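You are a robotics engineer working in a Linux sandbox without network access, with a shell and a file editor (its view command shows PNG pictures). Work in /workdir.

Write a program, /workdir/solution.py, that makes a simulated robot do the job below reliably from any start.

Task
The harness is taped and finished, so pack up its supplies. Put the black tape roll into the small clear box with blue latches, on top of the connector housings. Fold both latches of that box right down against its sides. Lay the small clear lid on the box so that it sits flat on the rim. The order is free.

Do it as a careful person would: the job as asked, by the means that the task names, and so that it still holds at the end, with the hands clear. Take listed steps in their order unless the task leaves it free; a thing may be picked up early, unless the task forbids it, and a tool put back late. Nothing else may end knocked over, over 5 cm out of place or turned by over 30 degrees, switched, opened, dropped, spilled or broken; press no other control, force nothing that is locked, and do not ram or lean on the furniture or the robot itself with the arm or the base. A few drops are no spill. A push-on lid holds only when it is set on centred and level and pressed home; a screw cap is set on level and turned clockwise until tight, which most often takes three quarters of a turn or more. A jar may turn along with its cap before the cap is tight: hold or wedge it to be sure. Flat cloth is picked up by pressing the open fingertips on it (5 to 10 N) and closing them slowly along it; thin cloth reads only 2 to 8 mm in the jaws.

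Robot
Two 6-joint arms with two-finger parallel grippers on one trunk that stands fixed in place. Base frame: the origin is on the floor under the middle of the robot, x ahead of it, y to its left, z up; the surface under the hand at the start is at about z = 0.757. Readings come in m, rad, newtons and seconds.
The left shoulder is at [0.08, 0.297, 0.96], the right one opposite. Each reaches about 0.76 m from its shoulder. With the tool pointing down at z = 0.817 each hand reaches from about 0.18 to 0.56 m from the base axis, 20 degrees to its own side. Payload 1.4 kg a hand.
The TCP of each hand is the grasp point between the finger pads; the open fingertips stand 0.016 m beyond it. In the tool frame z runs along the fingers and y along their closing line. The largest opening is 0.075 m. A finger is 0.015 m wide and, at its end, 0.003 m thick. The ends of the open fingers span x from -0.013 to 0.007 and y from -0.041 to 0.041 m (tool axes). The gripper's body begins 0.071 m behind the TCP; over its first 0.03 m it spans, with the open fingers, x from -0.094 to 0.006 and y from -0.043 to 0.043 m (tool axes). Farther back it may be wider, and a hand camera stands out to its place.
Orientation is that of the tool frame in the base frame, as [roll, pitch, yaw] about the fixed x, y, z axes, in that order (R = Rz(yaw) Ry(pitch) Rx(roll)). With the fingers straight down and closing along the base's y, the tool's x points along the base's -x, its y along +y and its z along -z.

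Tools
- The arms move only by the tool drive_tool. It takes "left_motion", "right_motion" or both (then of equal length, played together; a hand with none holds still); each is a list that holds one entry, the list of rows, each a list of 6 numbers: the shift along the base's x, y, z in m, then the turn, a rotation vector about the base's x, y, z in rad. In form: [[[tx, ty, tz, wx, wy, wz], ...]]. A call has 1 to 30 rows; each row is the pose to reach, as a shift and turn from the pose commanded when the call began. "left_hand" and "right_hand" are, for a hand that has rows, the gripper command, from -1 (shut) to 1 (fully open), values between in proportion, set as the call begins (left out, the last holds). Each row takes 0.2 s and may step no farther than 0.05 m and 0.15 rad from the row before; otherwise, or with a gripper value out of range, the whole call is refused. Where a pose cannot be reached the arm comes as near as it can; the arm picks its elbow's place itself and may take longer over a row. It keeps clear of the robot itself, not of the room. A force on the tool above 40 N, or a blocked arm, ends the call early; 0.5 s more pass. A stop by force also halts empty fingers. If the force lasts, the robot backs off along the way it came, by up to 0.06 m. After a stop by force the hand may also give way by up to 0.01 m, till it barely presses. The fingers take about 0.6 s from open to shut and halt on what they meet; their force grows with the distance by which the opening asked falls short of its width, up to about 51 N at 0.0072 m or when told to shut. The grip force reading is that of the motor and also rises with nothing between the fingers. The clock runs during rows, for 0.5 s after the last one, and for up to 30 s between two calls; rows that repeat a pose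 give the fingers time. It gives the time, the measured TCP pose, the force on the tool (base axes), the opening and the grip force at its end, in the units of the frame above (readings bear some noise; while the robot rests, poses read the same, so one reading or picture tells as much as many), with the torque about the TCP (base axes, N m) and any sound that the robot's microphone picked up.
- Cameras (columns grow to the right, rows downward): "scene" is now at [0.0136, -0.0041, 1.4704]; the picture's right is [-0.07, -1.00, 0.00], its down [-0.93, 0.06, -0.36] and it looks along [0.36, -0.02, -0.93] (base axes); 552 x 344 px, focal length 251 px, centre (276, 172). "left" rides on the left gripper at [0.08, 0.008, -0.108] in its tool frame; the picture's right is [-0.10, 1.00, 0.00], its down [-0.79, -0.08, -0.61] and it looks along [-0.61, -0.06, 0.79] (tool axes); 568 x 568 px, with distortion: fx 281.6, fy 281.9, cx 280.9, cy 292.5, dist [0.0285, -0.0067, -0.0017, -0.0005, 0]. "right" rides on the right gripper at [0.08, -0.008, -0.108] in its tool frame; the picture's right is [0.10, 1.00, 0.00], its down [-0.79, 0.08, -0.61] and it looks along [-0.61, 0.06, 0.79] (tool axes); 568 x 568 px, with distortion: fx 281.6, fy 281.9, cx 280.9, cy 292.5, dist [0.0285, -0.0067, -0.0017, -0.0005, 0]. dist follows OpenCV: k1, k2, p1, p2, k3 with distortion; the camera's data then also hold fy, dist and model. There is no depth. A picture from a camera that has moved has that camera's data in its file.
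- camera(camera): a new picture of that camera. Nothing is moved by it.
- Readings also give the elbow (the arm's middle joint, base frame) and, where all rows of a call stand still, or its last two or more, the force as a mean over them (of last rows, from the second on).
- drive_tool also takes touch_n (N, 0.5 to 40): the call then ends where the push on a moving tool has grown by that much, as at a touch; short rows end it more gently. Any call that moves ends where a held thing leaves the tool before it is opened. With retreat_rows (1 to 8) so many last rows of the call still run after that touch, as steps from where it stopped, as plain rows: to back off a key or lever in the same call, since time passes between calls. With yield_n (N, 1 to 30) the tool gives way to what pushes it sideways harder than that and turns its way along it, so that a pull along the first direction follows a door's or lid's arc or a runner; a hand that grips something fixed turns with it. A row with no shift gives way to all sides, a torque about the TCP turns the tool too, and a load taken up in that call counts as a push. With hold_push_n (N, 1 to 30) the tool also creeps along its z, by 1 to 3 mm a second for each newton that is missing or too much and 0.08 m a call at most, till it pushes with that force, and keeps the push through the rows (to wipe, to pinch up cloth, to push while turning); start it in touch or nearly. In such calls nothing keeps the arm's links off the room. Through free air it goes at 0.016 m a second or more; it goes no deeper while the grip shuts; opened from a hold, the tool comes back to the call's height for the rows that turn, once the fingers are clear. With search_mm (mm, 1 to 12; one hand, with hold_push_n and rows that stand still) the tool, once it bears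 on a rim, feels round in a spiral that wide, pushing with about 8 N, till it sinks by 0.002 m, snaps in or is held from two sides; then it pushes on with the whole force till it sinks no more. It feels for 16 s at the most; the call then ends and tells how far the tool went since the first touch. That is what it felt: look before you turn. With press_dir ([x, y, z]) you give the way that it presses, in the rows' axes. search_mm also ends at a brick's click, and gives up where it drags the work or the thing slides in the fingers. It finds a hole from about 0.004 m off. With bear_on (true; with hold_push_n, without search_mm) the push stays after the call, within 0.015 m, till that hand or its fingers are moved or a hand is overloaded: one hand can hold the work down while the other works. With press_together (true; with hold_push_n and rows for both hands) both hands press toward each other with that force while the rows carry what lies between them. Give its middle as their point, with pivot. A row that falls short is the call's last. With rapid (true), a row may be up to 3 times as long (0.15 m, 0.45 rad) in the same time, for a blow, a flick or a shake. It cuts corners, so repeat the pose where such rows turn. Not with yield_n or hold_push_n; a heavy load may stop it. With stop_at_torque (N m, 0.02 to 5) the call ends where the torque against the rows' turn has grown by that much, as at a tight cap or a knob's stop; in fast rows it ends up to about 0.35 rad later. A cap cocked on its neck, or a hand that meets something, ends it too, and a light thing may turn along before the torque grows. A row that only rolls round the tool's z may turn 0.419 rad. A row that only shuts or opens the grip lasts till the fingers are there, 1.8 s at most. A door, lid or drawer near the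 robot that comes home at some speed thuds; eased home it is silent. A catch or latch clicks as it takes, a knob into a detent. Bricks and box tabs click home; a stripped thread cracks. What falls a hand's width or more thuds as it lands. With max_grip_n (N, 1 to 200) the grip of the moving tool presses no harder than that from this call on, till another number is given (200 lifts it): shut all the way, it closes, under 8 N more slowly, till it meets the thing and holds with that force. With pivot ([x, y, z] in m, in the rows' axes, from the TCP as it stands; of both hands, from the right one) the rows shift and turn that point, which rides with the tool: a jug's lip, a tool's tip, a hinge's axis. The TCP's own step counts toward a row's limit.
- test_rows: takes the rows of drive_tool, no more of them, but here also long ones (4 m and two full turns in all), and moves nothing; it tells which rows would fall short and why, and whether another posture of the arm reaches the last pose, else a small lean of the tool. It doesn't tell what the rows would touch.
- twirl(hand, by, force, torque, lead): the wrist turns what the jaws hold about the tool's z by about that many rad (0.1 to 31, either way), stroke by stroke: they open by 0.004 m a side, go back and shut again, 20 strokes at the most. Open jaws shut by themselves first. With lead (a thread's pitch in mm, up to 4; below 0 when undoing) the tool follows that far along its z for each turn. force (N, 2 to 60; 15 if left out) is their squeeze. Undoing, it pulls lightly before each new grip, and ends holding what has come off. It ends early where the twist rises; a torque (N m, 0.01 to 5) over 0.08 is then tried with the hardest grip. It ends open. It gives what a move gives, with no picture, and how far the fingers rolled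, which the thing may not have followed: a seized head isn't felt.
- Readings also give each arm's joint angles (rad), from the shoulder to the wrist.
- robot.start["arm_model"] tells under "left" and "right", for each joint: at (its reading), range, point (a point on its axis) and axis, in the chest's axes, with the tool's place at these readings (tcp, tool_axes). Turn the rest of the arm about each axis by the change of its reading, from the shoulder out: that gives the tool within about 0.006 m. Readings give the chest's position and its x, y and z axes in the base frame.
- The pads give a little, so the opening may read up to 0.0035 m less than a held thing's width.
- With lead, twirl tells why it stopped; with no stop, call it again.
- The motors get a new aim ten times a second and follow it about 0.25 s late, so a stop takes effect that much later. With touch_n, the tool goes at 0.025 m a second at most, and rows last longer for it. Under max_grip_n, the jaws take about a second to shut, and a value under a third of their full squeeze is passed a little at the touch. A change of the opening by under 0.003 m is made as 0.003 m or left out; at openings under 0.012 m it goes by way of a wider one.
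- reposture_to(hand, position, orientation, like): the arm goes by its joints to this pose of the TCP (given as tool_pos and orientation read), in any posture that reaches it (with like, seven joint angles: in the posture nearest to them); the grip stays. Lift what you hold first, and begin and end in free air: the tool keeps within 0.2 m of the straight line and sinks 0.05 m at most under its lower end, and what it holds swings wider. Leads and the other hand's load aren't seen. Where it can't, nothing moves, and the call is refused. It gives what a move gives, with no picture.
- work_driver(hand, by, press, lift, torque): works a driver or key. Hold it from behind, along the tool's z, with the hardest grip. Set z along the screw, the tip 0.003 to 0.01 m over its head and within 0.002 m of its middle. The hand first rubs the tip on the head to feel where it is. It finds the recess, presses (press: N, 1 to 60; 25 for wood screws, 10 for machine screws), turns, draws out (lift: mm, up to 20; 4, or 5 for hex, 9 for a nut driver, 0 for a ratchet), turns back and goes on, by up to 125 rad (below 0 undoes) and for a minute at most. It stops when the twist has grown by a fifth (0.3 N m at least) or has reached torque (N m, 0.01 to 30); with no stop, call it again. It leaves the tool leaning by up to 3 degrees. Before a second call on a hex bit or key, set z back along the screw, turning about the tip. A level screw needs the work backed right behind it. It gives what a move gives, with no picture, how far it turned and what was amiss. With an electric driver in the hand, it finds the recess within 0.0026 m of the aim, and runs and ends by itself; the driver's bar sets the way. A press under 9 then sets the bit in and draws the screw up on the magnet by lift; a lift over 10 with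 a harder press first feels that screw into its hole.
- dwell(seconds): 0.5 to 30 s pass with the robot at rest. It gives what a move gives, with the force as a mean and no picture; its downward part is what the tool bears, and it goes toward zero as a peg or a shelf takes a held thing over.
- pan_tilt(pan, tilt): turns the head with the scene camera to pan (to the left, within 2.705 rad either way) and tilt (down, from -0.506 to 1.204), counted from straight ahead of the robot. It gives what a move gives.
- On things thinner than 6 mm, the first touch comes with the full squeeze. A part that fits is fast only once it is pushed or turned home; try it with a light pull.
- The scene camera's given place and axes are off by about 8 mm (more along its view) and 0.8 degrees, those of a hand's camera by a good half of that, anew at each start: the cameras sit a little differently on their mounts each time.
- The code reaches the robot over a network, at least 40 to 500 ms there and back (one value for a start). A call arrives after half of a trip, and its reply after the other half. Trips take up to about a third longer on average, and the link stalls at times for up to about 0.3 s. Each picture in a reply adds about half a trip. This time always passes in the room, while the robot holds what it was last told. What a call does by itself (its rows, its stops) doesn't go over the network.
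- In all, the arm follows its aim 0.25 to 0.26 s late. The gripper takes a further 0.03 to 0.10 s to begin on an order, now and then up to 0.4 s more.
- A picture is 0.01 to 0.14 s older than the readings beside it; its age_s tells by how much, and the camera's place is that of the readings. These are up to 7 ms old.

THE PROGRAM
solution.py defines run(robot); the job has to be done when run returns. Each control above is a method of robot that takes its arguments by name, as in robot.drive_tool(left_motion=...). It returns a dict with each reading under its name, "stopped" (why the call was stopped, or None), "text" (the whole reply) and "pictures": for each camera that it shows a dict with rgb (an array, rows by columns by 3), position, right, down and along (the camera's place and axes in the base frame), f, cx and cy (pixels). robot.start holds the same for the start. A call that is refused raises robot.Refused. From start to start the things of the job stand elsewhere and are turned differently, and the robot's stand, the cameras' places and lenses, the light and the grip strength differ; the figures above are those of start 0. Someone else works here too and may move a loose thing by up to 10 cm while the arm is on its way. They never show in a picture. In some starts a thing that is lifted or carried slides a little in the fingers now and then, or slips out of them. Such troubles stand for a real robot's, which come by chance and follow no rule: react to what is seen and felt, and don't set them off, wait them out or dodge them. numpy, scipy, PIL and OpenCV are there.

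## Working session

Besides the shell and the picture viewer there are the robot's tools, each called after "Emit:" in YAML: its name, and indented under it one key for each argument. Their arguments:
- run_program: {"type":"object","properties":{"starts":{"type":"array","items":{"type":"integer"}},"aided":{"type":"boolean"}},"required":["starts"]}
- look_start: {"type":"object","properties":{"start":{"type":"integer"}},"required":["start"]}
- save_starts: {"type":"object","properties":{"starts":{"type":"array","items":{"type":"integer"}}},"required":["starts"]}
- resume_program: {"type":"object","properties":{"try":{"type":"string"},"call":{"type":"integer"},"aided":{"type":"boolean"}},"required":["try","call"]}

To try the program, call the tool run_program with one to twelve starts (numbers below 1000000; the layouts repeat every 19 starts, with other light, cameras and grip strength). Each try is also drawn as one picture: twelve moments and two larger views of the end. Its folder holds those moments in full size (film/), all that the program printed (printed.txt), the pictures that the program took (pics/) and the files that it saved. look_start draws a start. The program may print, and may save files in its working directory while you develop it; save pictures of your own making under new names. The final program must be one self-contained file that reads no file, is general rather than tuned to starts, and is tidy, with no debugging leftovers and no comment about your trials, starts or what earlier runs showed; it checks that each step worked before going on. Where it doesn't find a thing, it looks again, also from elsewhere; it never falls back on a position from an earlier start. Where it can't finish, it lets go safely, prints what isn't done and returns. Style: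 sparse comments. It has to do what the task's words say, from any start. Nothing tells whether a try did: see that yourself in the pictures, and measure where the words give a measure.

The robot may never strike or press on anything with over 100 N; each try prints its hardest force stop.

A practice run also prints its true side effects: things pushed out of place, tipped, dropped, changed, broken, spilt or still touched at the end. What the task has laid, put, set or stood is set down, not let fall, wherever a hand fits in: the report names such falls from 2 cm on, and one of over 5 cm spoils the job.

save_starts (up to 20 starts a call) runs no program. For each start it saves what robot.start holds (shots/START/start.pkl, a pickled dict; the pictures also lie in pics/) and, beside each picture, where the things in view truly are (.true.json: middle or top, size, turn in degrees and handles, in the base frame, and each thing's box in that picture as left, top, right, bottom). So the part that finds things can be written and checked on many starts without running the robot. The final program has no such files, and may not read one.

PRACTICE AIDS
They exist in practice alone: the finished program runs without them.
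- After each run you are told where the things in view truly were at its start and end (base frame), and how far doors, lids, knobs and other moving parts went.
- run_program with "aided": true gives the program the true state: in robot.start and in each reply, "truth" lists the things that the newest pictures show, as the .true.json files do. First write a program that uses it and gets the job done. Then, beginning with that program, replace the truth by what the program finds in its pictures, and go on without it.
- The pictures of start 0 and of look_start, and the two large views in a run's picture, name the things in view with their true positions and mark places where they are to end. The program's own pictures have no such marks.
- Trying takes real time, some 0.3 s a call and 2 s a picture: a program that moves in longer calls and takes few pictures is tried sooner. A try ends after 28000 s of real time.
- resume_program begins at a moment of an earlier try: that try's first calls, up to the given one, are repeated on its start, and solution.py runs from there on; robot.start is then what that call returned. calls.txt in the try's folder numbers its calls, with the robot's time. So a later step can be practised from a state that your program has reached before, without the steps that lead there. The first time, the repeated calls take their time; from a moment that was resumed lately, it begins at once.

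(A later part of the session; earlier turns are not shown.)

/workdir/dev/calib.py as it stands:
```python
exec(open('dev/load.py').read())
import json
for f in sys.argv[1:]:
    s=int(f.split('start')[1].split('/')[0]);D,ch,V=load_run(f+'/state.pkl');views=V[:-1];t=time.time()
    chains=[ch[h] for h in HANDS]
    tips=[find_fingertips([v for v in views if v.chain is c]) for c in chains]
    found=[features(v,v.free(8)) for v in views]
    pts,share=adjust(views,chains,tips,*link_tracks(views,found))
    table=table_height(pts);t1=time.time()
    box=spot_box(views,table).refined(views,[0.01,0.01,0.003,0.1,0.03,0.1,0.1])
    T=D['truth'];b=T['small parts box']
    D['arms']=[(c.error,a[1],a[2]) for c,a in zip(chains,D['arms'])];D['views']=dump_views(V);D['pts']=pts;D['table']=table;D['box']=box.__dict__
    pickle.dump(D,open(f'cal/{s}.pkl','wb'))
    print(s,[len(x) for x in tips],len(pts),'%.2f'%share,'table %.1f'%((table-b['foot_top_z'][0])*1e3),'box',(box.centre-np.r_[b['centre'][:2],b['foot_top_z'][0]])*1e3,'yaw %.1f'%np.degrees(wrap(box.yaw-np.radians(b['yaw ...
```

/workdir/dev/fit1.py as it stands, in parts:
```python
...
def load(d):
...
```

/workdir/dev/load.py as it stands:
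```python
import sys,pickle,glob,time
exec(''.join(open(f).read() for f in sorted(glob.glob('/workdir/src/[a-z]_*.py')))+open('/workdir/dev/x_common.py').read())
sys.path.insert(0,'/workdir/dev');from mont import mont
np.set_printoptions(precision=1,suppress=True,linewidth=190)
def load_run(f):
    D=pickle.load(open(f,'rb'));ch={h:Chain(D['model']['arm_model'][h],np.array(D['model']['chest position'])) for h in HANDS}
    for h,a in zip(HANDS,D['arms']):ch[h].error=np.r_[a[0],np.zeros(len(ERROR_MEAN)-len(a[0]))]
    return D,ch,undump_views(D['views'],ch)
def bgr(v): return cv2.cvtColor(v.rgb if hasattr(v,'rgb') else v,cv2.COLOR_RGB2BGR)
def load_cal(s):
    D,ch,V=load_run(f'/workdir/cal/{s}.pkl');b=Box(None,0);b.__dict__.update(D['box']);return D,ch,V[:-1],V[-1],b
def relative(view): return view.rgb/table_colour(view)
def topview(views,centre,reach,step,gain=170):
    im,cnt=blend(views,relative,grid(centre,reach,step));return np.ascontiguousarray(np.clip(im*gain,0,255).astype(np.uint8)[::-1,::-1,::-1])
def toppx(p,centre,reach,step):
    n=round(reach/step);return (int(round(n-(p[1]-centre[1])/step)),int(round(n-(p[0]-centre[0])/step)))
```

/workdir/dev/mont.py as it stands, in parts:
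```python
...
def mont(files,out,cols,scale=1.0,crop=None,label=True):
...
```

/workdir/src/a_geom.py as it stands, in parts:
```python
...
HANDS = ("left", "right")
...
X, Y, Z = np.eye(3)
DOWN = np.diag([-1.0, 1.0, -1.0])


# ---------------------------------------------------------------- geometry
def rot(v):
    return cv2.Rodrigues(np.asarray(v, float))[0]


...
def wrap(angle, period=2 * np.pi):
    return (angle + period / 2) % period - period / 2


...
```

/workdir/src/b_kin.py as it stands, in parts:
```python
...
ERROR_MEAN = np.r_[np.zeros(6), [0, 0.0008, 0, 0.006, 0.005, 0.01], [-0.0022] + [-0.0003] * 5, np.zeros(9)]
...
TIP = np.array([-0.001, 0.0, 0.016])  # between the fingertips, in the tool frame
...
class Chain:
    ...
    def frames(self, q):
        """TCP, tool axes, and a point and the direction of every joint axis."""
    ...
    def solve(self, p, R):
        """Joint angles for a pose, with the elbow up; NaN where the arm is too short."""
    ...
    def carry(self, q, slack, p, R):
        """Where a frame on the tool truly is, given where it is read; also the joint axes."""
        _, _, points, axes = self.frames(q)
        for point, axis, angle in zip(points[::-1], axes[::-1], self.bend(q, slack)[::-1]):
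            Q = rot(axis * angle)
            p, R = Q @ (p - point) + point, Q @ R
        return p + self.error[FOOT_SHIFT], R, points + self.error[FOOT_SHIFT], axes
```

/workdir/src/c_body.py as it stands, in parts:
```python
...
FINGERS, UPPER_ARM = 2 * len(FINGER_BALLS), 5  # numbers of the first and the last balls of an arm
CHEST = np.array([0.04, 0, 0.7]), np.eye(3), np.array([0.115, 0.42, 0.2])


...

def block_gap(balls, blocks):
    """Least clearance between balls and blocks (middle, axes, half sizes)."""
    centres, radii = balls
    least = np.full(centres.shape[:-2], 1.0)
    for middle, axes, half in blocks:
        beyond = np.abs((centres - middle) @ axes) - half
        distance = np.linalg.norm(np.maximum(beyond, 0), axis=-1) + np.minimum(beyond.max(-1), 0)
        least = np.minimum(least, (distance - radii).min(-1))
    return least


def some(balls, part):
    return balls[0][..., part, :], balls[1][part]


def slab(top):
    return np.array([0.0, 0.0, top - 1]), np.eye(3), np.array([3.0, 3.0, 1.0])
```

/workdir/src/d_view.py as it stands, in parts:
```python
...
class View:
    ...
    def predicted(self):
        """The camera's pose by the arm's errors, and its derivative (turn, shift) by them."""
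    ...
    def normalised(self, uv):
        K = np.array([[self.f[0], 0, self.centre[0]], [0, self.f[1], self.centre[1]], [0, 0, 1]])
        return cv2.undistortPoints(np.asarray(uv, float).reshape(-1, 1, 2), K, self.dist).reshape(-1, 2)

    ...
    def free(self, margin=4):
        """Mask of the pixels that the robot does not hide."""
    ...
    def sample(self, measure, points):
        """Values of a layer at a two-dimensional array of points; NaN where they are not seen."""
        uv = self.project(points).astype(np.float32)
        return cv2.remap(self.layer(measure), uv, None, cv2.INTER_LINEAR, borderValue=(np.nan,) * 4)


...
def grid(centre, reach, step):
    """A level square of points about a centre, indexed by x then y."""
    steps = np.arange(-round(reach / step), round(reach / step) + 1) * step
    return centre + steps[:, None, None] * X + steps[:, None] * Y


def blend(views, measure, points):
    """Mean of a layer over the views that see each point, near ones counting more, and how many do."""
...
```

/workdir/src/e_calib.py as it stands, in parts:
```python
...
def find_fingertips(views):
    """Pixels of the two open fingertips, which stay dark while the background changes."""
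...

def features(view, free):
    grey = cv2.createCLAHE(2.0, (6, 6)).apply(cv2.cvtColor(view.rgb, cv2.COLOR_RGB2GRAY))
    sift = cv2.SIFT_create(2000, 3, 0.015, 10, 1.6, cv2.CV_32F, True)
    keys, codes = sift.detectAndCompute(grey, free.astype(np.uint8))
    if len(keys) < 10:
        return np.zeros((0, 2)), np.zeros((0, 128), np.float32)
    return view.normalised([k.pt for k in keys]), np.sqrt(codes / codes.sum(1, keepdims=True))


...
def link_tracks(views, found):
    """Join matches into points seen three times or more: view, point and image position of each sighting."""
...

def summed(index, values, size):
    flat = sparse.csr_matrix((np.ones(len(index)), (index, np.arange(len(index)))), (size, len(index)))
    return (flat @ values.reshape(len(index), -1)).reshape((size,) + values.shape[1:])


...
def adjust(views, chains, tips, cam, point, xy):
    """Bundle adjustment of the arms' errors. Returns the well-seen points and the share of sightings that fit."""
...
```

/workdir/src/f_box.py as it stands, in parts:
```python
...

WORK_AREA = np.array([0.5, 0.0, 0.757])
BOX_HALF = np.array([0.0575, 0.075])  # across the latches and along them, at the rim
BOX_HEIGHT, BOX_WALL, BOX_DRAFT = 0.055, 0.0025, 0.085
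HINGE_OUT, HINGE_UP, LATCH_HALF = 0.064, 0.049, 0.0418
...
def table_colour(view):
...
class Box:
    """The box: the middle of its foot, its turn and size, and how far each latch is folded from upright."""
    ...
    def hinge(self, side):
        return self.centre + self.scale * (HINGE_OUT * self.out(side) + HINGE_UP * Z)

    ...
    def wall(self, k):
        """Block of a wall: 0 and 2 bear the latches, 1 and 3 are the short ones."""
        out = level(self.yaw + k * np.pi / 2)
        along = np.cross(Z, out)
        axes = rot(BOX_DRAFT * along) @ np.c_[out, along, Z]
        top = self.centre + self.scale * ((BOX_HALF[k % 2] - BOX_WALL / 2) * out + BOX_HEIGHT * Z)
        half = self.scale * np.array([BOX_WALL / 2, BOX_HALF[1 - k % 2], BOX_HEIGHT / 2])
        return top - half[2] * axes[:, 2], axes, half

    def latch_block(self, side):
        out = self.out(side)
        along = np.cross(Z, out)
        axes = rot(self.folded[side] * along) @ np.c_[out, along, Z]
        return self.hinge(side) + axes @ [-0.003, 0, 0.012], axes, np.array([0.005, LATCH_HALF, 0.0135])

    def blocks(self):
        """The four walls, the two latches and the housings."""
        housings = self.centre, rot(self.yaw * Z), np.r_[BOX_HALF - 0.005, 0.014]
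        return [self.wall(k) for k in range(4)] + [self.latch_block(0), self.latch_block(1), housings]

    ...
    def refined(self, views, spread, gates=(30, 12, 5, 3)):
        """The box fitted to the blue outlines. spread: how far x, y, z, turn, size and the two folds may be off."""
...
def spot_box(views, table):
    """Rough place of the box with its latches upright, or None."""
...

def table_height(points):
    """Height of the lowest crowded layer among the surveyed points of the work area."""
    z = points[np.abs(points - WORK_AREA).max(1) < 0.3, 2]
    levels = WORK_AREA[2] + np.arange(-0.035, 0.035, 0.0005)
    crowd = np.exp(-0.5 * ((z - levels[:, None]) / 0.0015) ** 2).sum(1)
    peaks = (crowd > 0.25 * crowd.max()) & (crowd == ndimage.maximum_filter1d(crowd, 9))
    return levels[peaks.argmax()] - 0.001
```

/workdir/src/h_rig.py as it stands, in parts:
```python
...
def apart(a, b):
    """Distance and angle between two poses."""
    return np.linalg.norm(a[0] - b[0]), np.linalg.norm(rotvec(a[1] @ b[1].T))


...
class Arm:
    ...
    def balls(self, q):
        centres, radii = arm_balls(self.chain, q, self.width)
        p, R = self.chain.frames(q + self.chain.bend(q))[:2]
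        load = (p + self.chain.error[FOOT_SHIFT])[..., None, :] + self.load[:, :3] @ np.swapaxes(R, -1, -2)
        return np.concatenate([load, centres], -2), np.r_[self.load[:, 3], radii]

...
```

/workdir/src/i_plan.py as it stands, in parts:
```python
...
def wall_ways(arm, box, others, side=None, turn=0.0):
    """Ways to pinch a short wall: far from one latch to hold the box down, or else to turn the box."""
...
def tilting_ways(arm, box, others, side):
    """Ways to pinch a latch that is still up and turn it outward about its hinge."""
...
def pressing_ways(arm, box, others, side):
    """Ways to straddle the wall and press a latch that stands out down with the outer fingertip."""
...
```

View /workdir/dev/a.png

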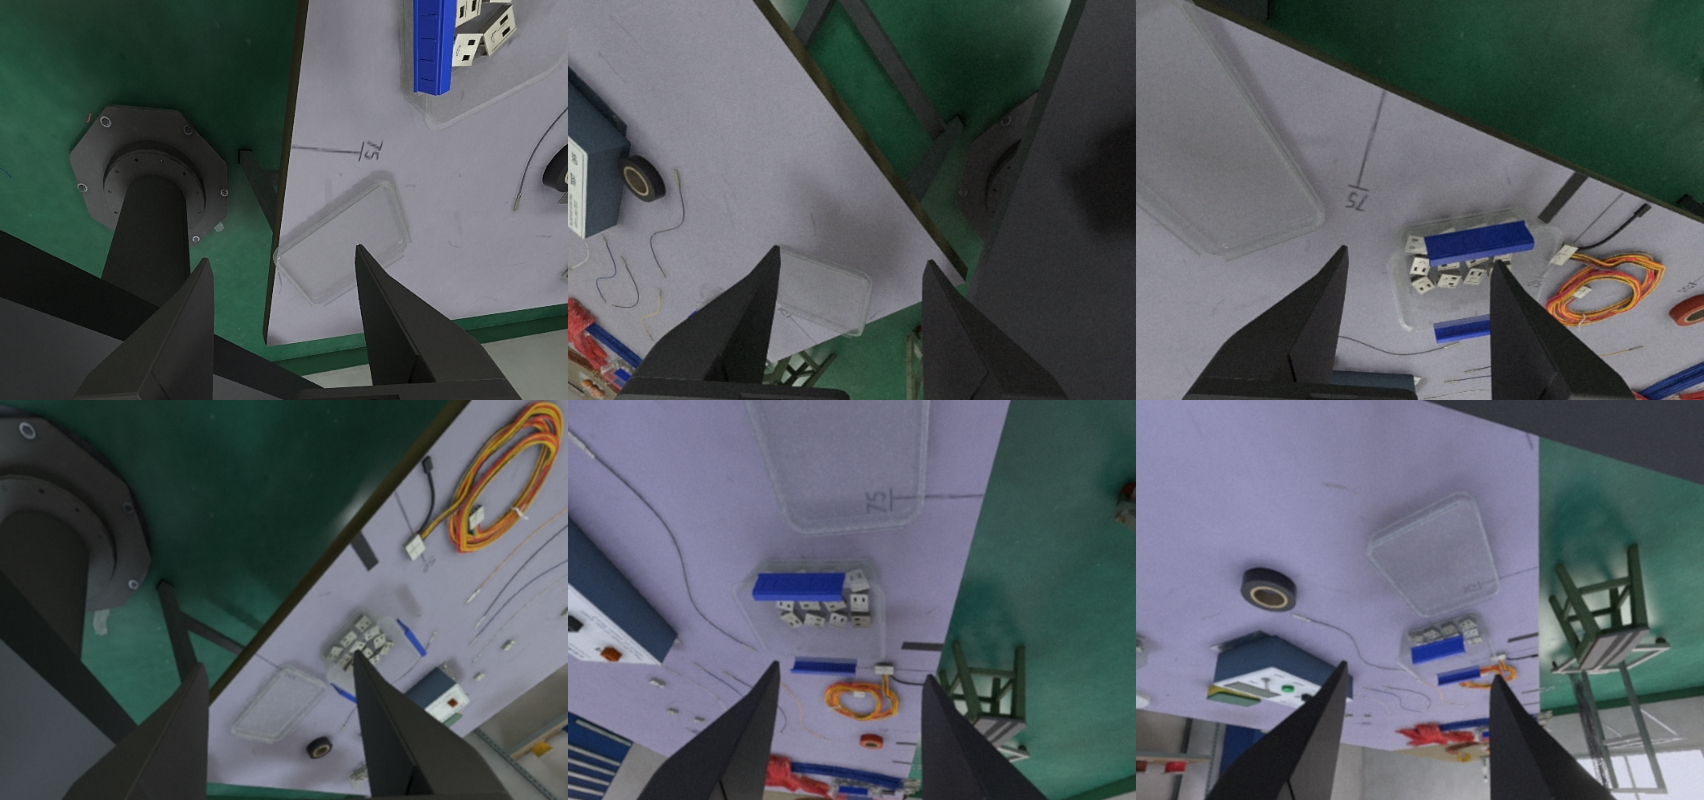

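```bash
cd /workdir && cat > dev/t20.py <<'EOF'
exec(open('dev/load.py').read())
def feats(view,free,sig,thr,clip,n=2000):
    g=cv2.cvtColor(view.rgb,cv2.COLOR_RGB2GRAY).astype(np.float32)
    if sig: g=cv2.GaussianBlur(g,(0,0),sig)
    g=cv2.createCLAHE(clip,(6,6)).apply(np.round(g).astype(np.uint8))
    sift=cv2.SIFT_create(n,3,thr,10,1.6,cv2.CV_32F,True)
    keys,codes=sift.detectAndCompute(g,free.astype(np.uint8))
    if len(keys)<10: return np.zeros((0,2)),np.zeros((0,128),np.float32)
    return view.normalised([k.pt for k in keys]),np.sqrt(codes/codes.sum(1,keepdims=True))
for s in map(int,sys.argv[1:]):
    D,ch,V=load_run(f'runs/016_start{s}/state.pkl');V=V[:-1];fr=[v.free(8) for v in V]
    for cfg in ((0,0.015,2.),(0.7,0.015,2.),(0.7,0.008,2.),(1.0,0.01,2.),(0,0.025,2.)):
        t=time.time();f=[feats(v,m,*cfg) for v,m in zip(V,fr)];cam,pt,xy=link_tracks(V,f)
        print(s,cfg,int(np.mean([len(x[0]) for x in f])),pt.max()+1,len(cam),np.sort(np.bincount(cam,minlength=len(V)))[:8],'%.0f'%(time.time()-t),flush=True)
EOF
export OMP_NUM_THREADS=1 OPENBLAS_NUM_THREADS=1; (python3 dev/t20.py 3 8 > /tmp/a.txt 2>&1 &  python3 dev/t20.py 1 6 > /tmp/b.txt 2>&1; wait); cat /tmp/a.txt /tmp/b.txt
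```

```text
3 (0, 0.015, 2.0) 943 48 154 [0 0 0 0 0 0 0 0] 6
3 (0.7, 0.015, 2.0) 1105 151 544 [0 0 0 0 0 0 0 0] 11
3 (0.7, 0.008, 2.0) 1280 129 465 [0 0 0 0 0 0 0 0] 14
3 (1.0, 0.01, 2.0) 1170 122 461 [0 0 0 0 0 0 0 0] 12
3 (0, 0.025, 2.0) 732 55 175 [0 0 0 0 0 0 0 0] 4
8 (0, 0.015, 2.0) 1225 129 491 [0 0 0 0 0 4 4 5] 12
8 (0.7, 0.015, 2.0) 1186 154 606 [0 0 0 0 0 0 0 3] 13
8 (0.7, 0.008, 2.0) 1275 166 673 [0 0 0 0 0 0 0 4] 15
8 (1.0, 0.01, 2.0) 1298 101 377 [0 0 0 0 0 0 0 0] 15
8 (0, 0.025, 2.0) 1056 131 488 [0 0 0 0 0 0 0 2] 9
1 (0, 0.015, 2.0) 1063 139 526 [0 0 0 0 0 0 0 2] 13
1 (0.7, 0.015, 2.0) 787 153 603 [0 0 0 0 0 0 0 1] 9
1 (0.7, 0.008, 2.0) 1355 134 532 [0 0 0 0 0 0 0 1] 16
1 (1.0, 0.01, 2.0) 849 100 412 [0 0 0 0 0 0 0 2] 11
1 (0, 0.025, 2.0) 734 149 562 [0 0 0 0 0 0 0 0] 8
6 (0, 0.015, 2.0) 1224 536 2140 [12 17 31 38 39 39 55 61] 13
6 (0.7, 0.015, 2.0) 1039 450 1738 [ 6  9 13 26 34 38 45 50] 12
6 (0.7, 0.008, 2.0) 1405 421 1578 [ 6  8 10 31 35 36 41 42] 16
6 (1.0, 0.01, 2.0) 1127 391 1508 [ 2  9 10 24 31 33 42 43] 11
6 (0, 0.025, 2.0) 912 555 2248 [14 22 38 40 47 50 58 59] 9
```

```bash
cd /workdir && cat > dev/t21.py <<'EOF'
exec(open('dev/load.py').read())
class A:
    def __init__(s,n,c):s.name,s.chain=n,c
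def compare(a,b,label=''):
    (ch,box),(ch2,box2)=a,b
    if abs(wrap(box2.yaw-box.yaw))>1.5: box2.yaw+=np.pi
    o=[]
    for h in HANDS:
        arm=A(h,ch[h]);Q=[]
        for side in (0,1):
            b0=Box(box.centre,box.yaw);Q+=[w.q[1] for w in tilting_ways(arm,b0,[],side)[:20:2]+wall_ways(arm,b0,[],side)[:20:2]+pressing_ways(arm,b0,[],side)[:20:2]]
        E=[]
        for q in Q:
            r=[]
            for c,bx in((ch[h],box),(ch2[h],box2)):
                p,R=c.carry(q,0,*c.frames(q)[:2])[:2];B=rot(bx.yaw*Z);r.append(((p+R@TIP-bx.centre)@B,B.T@R))
            E.append(np.r_[(r[0][0]-r[1][0])*1e3,np.degrees(apart(*r)[1])])
        E=np.array(E);o.append('%s mean %s max %s'%(h[0],E.mean(0),np.abs(E).max(0)))
    print(label,*o,flush=True)
def old(s):
    D,ch,V=load_run(f'dev/cal{s}.pkl');V=V[:-1];return ch,spot_box(V,table_height(D['pts'])).refined(V,[0.01,0.01,0.003,0.1,0.03,0.1,0.1])
if __name__=='__main__':
  for s in (0,1,7):
    D,ch,V,sc,box=load_cal(s);compare((ch,box),old(s),s)
EOF
python3 dev/t21.py
```

```text
0 l mean [ 1.   0.9 -1.7  0.2] max [1.5 1.5 2.5 0.3] r mean [ 1.2 -0.  -1.7  0.2] max [2.1 0.6 2.2 0.4]
1 l mean [ 1.   0.2 -2.6  0.3] max [1.5 1.3 4.2 0.4] r mean [ 0.8 -1.4 -3.7  0.3] max [1.4 2.3 4.3 0.5]
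7 l mean [-3.9 -1.4 -1.1  0.1] max [4.9 2.  1.8 0.4] r mean [-0.6 -2.8 -2.3  0.2] max [1.  3.7 2.8 0.4]
```

```bash
cd /workdir && python3 - <<'EOF'
s=open('src/e_calib.py').read()
s=s.replace('''    grey = cv2.createCLAHE(2.0, (6, 6)).apply(cv2.cvtColor(view.rgb, cv2.COLOR_RGB2GRAY))
    sift = cv2.SIFT_create(2000, 3, 0.015, 10, 1.6, cv2.CV_32F, True)''','''    grey = cv2.GaussianBlur(cv2.cvtColor(view.rgb, cv2.COLOR_RGB2GRAY), (0, 0), 0.6)
    grey = cv2.createCLAHE(2.0, (6, 6)).apply(grey)
    sift = cv2.SIFT_create(1500, 3, 0.02, 10, 1.6, cv2.CV_32F, True)''')
s=s.replace('''def summed(index''','''def log_grey(view):
    return np.log(view.rgb.mean(2) + 20)


def plane_tracks(views, middle, reach, step, search):
    """Sightings of the marks on a level surface, found by matching patches of the pictures laid flat on it."""
    points, half = grid(middle, reach, step), 11
    flats, total, weight = [], 0, 1e-9
    for view in views:
        flat = view.sample(log_grey, points)
        steep = (view.t[2] - middle[2]) / np.linalg.norm(points - view.t, axis=-1)
        seen = (np.isfinite(flat) & (steep > 0.45)).astype(np.float32)
        flat = np.nan_to_num(flat) * seen
        flat -= cv2.GaussianBlur(flat, (0, 0), 8) / np.maximum(cv2.GaussianBlur(seen, (0, 0), 8), 1e-3)
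        flats.append((flat * seen, seen))
        total, weight = total + flat * seen * steep ** 3, weight + seen * steep ** 3
    common = cv2.GaussianBlur((total / weight).astype(np.float32), (0, 0), 0.7)
    often = cv2.erode((sum(seen for _, seen in flats) >= 4).astype(np.uint8), np.ones((2 * (half + search) + 3,) * 2),
                      borderValue=0)
    corners = cv2.goodFeaturesToTrack(common, 250, 0.001, half, mask=often, blockSize=11)
    sightings = []
    for number, (j, i) in enumerate([] if corners is None else corners[:, 0].astype(int)):
        patch = common[i - half:i + half + 1, j - half:j + half + 1]
        window = np.s_[i - half - search:i + half + search + 1, j - half - search:j + half + search + 1]
        for cam, (flat, seen) in enumerate(flats):
            if not seen[window].all():
                continue
            scores = cv2.matchTemplate(flat[window], patch, cv2.TM_CCOEFF_NORMED)
            a, b = np.unravel_index(scores.argmax(), scores.shape)
            if scores[a, b] < 0.7 or min(a, b) == 0 or max(a, b) == 2 * search:
                continue
            slope = np.gradient(scores[a - 1:a + 2, b - 1:b + 2].astype(float), edge_order=2)
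            curve = np.array([np.gradient(s, edge_order=2) for s in slope])[..., 1, 1]
            if np.linalg.eigvalsh(curve).max() < -0.008:
                offset = np.array([a, b]) - search - np.linalg.solve(curve, np.array(slope)[:, 1, 1])
                local = (points[i, j] + np.r_[offset * step, 0] - views[cam].t) @ views[cam].R
                sightings.append([cam, number, *local[:2] / local[2]])
    sightings = np.array(sightings).reshape(-1, 4)
    cam, number = sightings[:, :2].T.astype(int)
    keep = np.bincount(number, minlength=1)[number] >= 4
    return cam[keep], np.unique(number[keep], return_inverse=True)[1], sightings[keep, 2:]


def joined(*tracks):
    first = np.cumsum([0] + [point.max(initial=-1) + 1 for _, point, _ in tracks])
    tracks = [(cam, point + n, xy) for (cam, point, xy), n in zip(tracks, first)]
    return [np.concatenate(part) for part in zip(*tracks)]


def summed(index''')
open('src/e_calib.py','w').write(s)
EOF
cat > dev/t22.py <<'EOF'
__name__='x'
exec(open('dev/t21.py').read())
def calibrate(f,floor=False):
    D,ch,V=load_run(f);views=V[:-1];chains=[ch[h] for h in HANDS];t=time.time()
    for c in chains: c.error=ERROR_MEAN.copy()
    for v in views: v.t,v.R=v.predicted()[:2]
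    tips=[find_fingertips([v for v in views if v.chain is c]) for c in chains]
    tracks=link_tracks(views,[features(v,v.free(8)) for v in views])
    pts,share=adjust(views,chains,tips,*tracks);o=[len(tracks[0]),len(pts)]
    for k in range(2):
        table=table_height(pts);t1=time.time()
        more=plane_tracks(views,np.r_[WORK_AREA[:2],table+0.002],0.36,0.001,6)
        pts,share=adjust(views,chains,tips,*joined(tracks,more))
        box=spot_box(views,table).refined(views,[0.01,0.01,0.003,0.1,0.03,0.1,0.1])
        o+=['|',len(more[0]),np.sort(np.bincount(more[0],minlength=len(views)))[:4],len(pts),'%.2f'%share,'scale %.3f'%box.scale,'dz %.1f'%((box.centre[2]-table_height(pts))*1e3),'%.0fs'%(time.time()-t1)]
    print(f,*o,'%.0fs'%(time.time()-t),flush=True)
    return ch,box
for s in map(int,sys.argv[1:]):
    a=calibrate(f'runs/016_start{s}/state.pkl')
    if s in (0,1,7): compare(a,calibrate(f'runs/008_start{s}/state.pkl'),s)
EOF
export OMP_NUM_THREADS=1 OPENBLAS_NUM_THREADS=1; (python3 dev/t22.py 0 1 > /tmp/a.txt 2>&1 &  python3 dev/t22.py 7 3 8 > /tmp/b.txt 2>&1; wait); cat /tmp/a.txt /tmp/b.txt
```

```text
runs/016_start0/state.pkl 498 101 | 369 [3 4 6 6] 145 0.93 scale 0.997 dz 0.6 4s | 358 [4 5 6 6] 140 0.94 scale 0.997 dz 0.8 3s 17s
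runs/008_start0/state.pkl 551 121 | 488 [4 4 6 7] 193 0.95 scale 0.995 dz 0.5 4s | 614 [ 5  9 10 10] 205 0.95 scale 0.996 dz 0.1 3s 18s
0 l mean [ 0.6 -0.1 -0.5  0.2] max [0.9 0.7 0.8 0.4] r mean [-0.1  0.6  0.3  0.2] max [0.3 0.8 0.5 0.2]
runs/016_start1/state.pkl 558 98 | 258 [0 0 1 2] 133 0.93 scale 0.995 dz -0.5 4s | 326 [0 0 0 4] 140 0.95 scale 0.996 dz -0.4 3s 14s
runs/008_start1/state.pkl 1456 208 | 568 [7 7 7 8] 276 0.93 scale 0.995 dz -0.3 4s | 632 [6 7 8 8] 286 0.94 scale 0.994 dz -0.1 4s 18s
1 l mean [ 0.3 -0.   0.1  0.3] max [0.7 0.3 0.8 0.3] r mean [1.6 1.3 0.7 0.3] max [2.1 1.8 1.3 0.4]
runs/016_start7/state.pkl 996 178 | 663 [ 5  7 11 12] 256 0.93 scale 1.000 dz -1.9 4s | 606 [4 5 5 8] 252 0.93 scale 1.000 dz -1.7 4s 18s
runs/008_start7/state.pkl 1485 284 | 751 [ 6  9  9 10] 386 0.92 scale 0.998 dz -1.0 4s | 821 [ 7  8 10 10] 397 0.92 scale 0.999 dz -1.5 3s 17s
7 l mean [-0.8 -0.9  0.9  0.1] max [1.4 1.4 1.2 0.2] r mean [-0.2 -0.9 -0.6  0.1] max [0.7 1.4 1.  0.2]
runs/016_start3/state.pkl 461 81 | 346 [0 4 4 5] 131 0.91 scale 0.990 dz -0.2 4s | 380 [0 4 6 6] 132 0.91 scale 0.991 dz -0.3 3s 15s
runs/016_start8/state.pkl 615 101 | 312 [2 2 3 4] 140 0.93 scale 0.989 dz -0.7 4s | 355 [4 5 5 6] 145 0.93 scale 0.989 dz -1.2 3s 17s
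```

```bash
cd /workdir && python3 - <<'EOF'
import re
s=open('src/f_box.py').read()
a=s.index("\n\ndef table_height"); th=s[a:]; s=s[:a]
s=s.replace("WORK_AREA = np.array([0.5, 0.0, 0.757])\n","")
s=s.replace('''        housings = self.centre, rot(self.yaw * Z), np.r_[BOX_HALF - 0.005, 0.014]
        return [self.wall(k) for k in range(4)] + [self.latch_block(0), self.latch_block(1), housings]''','''        housings = block(self.centre, rot(self.yaw * Z), np.r_[BOX_HALF - 0.005, HOUSINGS])
        return [block(*self.wall(k)) for k in range(4)] + [self.latch_block(0), self.latch_block(1), housings]''')
s=s.replace("return self.hinge(side) + axes @ [-0.003, 0, 0.012], axes, np.array([0.005, LATCH_HALF, 0.0135])","return block(self.hinge(side) + axes @ [-0.003, 0, 0.012], axes, [0.005, LATCH_HALF, 0.0135])")
s=s.replace("BOX_HEIGHT, BOX_WALL, BOX_DRAFT = 0.055, 0.0025, 0.085","BOX_HEIGHT, BOX_WALL, BOX_DRAFT, HOUSINGS = 0.055, 0.0025, 0.085, 0.014")
s=s.replace('''"""Block of a wall: 0''','''"""Middle, axes and half sizes of a wall: 0''')
open('src/f_box.py','w').write(s)
s=open('src/e_calib.py').read().rstrip('\n')+'\n'+th.rstrip('\n')+'''


def calibrate(views, chains):
    """Fit the arms' errors to the pictures. Returns the height of the table, or None if the fit is poor."""
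    tips = [find_fingertips([view for view in views if view.chain is chain]) for chain in chains]
    tracks = link_tracks(views, [features(view) for view in views])
    if len(tracks[0]) < 100:
        return None
    points, share = adjust(views, chains, tips, *tracks)
    for _ in range(2):
        marks = plane_tracks(views, np.r_[WORK_AREA[:2], table_height(points) + 0.002], 0.36, 0.001, 6)
        points, share = adjust(views, chains, tips, *joined(tracks, marks))
    return table_height(points) if share > 0.8 and len(points) > 60 else None
'''
s=s.replace("def features(view, free):","def features(view):").replace("free.astype(np.uint8))","view.free(8).astype(np.uint8))")
open('src/e_calib.py','w').write(s)
s=open('src/a_geom.py').read()
s=s.replace("DOWN = np.diag([-1.0, 1.0, -1.0])\n","DOWN = np.diag([-1.0, 1.0, -1.0])\nWORK_AREA = np.array([0.5, 0.0, 0.757])  # middle of the table top within reach\n")
open('src/a_geom.py','w').write(s)
s=open('src/c_body.py').read()
a=s.index("def block_gap")
s=s[:a]+'''def some(balls, part):
    return balls[0][..., part, :], balls[1][part]


def block(middle, axes, half):
    """An obstacle: the distance of points from a block."""
    def distance(points):
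        beyond = np.abs((points - middle) @ axes) - half
        return np.linalg.norm(np.maximum(beyond, 0), axis=-1) + np.minimum(beyond.max(-1), 0)

    return distance


def slab(top):
    return lambda points: points[..., 2] - top


def block_gap(balls, blocks):
    """Least clearance between balls and obstacles."""
    return np.min([(distance(balls[0]) - balls[1]).min(-1) for distance in blocks], axis=0)


CHEST = block([0.04, 0, 0.7], np.eye(3), [0.115, 0.42, 0.2])
'''
s=s.replace("CHEST = np.array([0.04, 0, 0.7]), np.eye(3), np.array([0.115, 0.42, 0.2])\n","")
open('src/c_body.py','w').write(s)
s=open('dev/calib.py').read()
a=s.index("    tips=");b=s.index("t1=time")
s=s[:a]+"    table=calibrate(views,chains);"+s[b:]
s=s.replace("D['pts']=pts;","").replace("[len(x) for x in tips],len(pts),'%.2f'%share,","")
open('dev/calib.py','w').write(s)
EOF
export OMP_NUM_THREADS=1 OPENBLAS_NUM_THREADS=1; (python3 dev/calib.py runs/016_start{0,1,2,3,4} > /tmp/a.txt 2>&1 &  python3 dev/calib.py runs/016_start{5,6,7,8,9} > /tmp/b.txt 2>&1; wait); cat /tmp/a.txt /tmp/b.txt
cat > dev/t23.py <<'EOF'
exec(open('dev/load.py').read())
def standing_out(view):
    c = cv2.GaussianBlur(view.rgb, (0, 0), 1.2) / table_colour(view)
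    grey = c.mean(2) + 0.02
    bare = (np.abs(c / grey[..., None] - 0.98).max(2) < 0.06) & (grey > 0.5)
    floor = c[..., 1] > 1.3 * c[..., [0, 2]].max(2)
    return ~(bare | floor)
ims=[]
for s in (0,1,3,5,6,7):
    D,ch,V,sc,box=load_cal(s);c=np.r_[0.55,-0.07,D['table']];t=time.time()
    m=[blend(V,standing_out,grid(c+h*Z,0.45,0.005)) for h in (0.003,0.025,0.05)]
    im=np.dstack([x[0] for x in m])[::-1,::-1]*255
    occ=(np.min([x[0] for x in m],0)>0.8)[::-1,::-1]
    top=topview(V,c,0.45,0.0025);o=cv2.resize(occ.astype(np.uint8),top.shape[:2],interpolation=cv2.INTER_NEAREST)
    cv2.drawContours(top,cv2.findContours(o,cv2.RETR_LIST,cv2.CHAIN_APPROX_NONE)[0],-1,(0,0,255),1)
    ims+=[cv2.resize(im.astype(np.uint8),top.shape[:2]),top];print(time.time()-t)
mont(ims,'dev/a.png',4)
EOF
python3 dev/t23.py
```

```text
0 table -2.5 box [-5.7  1.8 -1.7] yaw 0.2 scale 0.997 [-0.  -1.6] t 14 1
1 table 2.0 box [-16.9  -3.8   1.7] yaw -0.0 scale 0.996 [ 1.  -5.5] t 12 1
2 table -3.0 box [-12.6  -2.2  -3.5] yaw -0.5 scale 1.007 [-6.1 -2.1] t 14 1
3 table -2.0 box [-7.6 -2.3 -2.3] yaw -0.5 scale 0.991 [-0.6 -1.1] t 13 1
4 table -5.0 box [-7.2  2.1 -4.7] yaw -0.2 scale 0.993 [-0.1 -1. ] t 16 1
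5 table -4.0 box [-2.7  2.1 -5. ] yaw 0.1 scale 0.997 [-0.7 -0.4] t 14 1
6 table -3.0 box [ 2.6  2.8 -4. ] yaw 0.5 scale 0.995 [-3.8 -0.3] t 16 1
7 table -1.5 box [-5.5  3.1 -3.2] yaw 0.3 scale 0.999 [-0.7 -4.5] t 15 1
8 table -3.5 box [-7.  -2.  -4.7] yaw -0.7 scale 0.990 [-0.3 -6.2] t 15 1
9 table -4.5 box [ 5.3 -1.2 -5.2] yaw 0.4 scale 0.997 [-0.3 -0.8] t 18 1
1.3844208717346191
1.233487606048584
1.272895097732544
1.2916736602783203
1.3078734874725342
1.31601881980896
```

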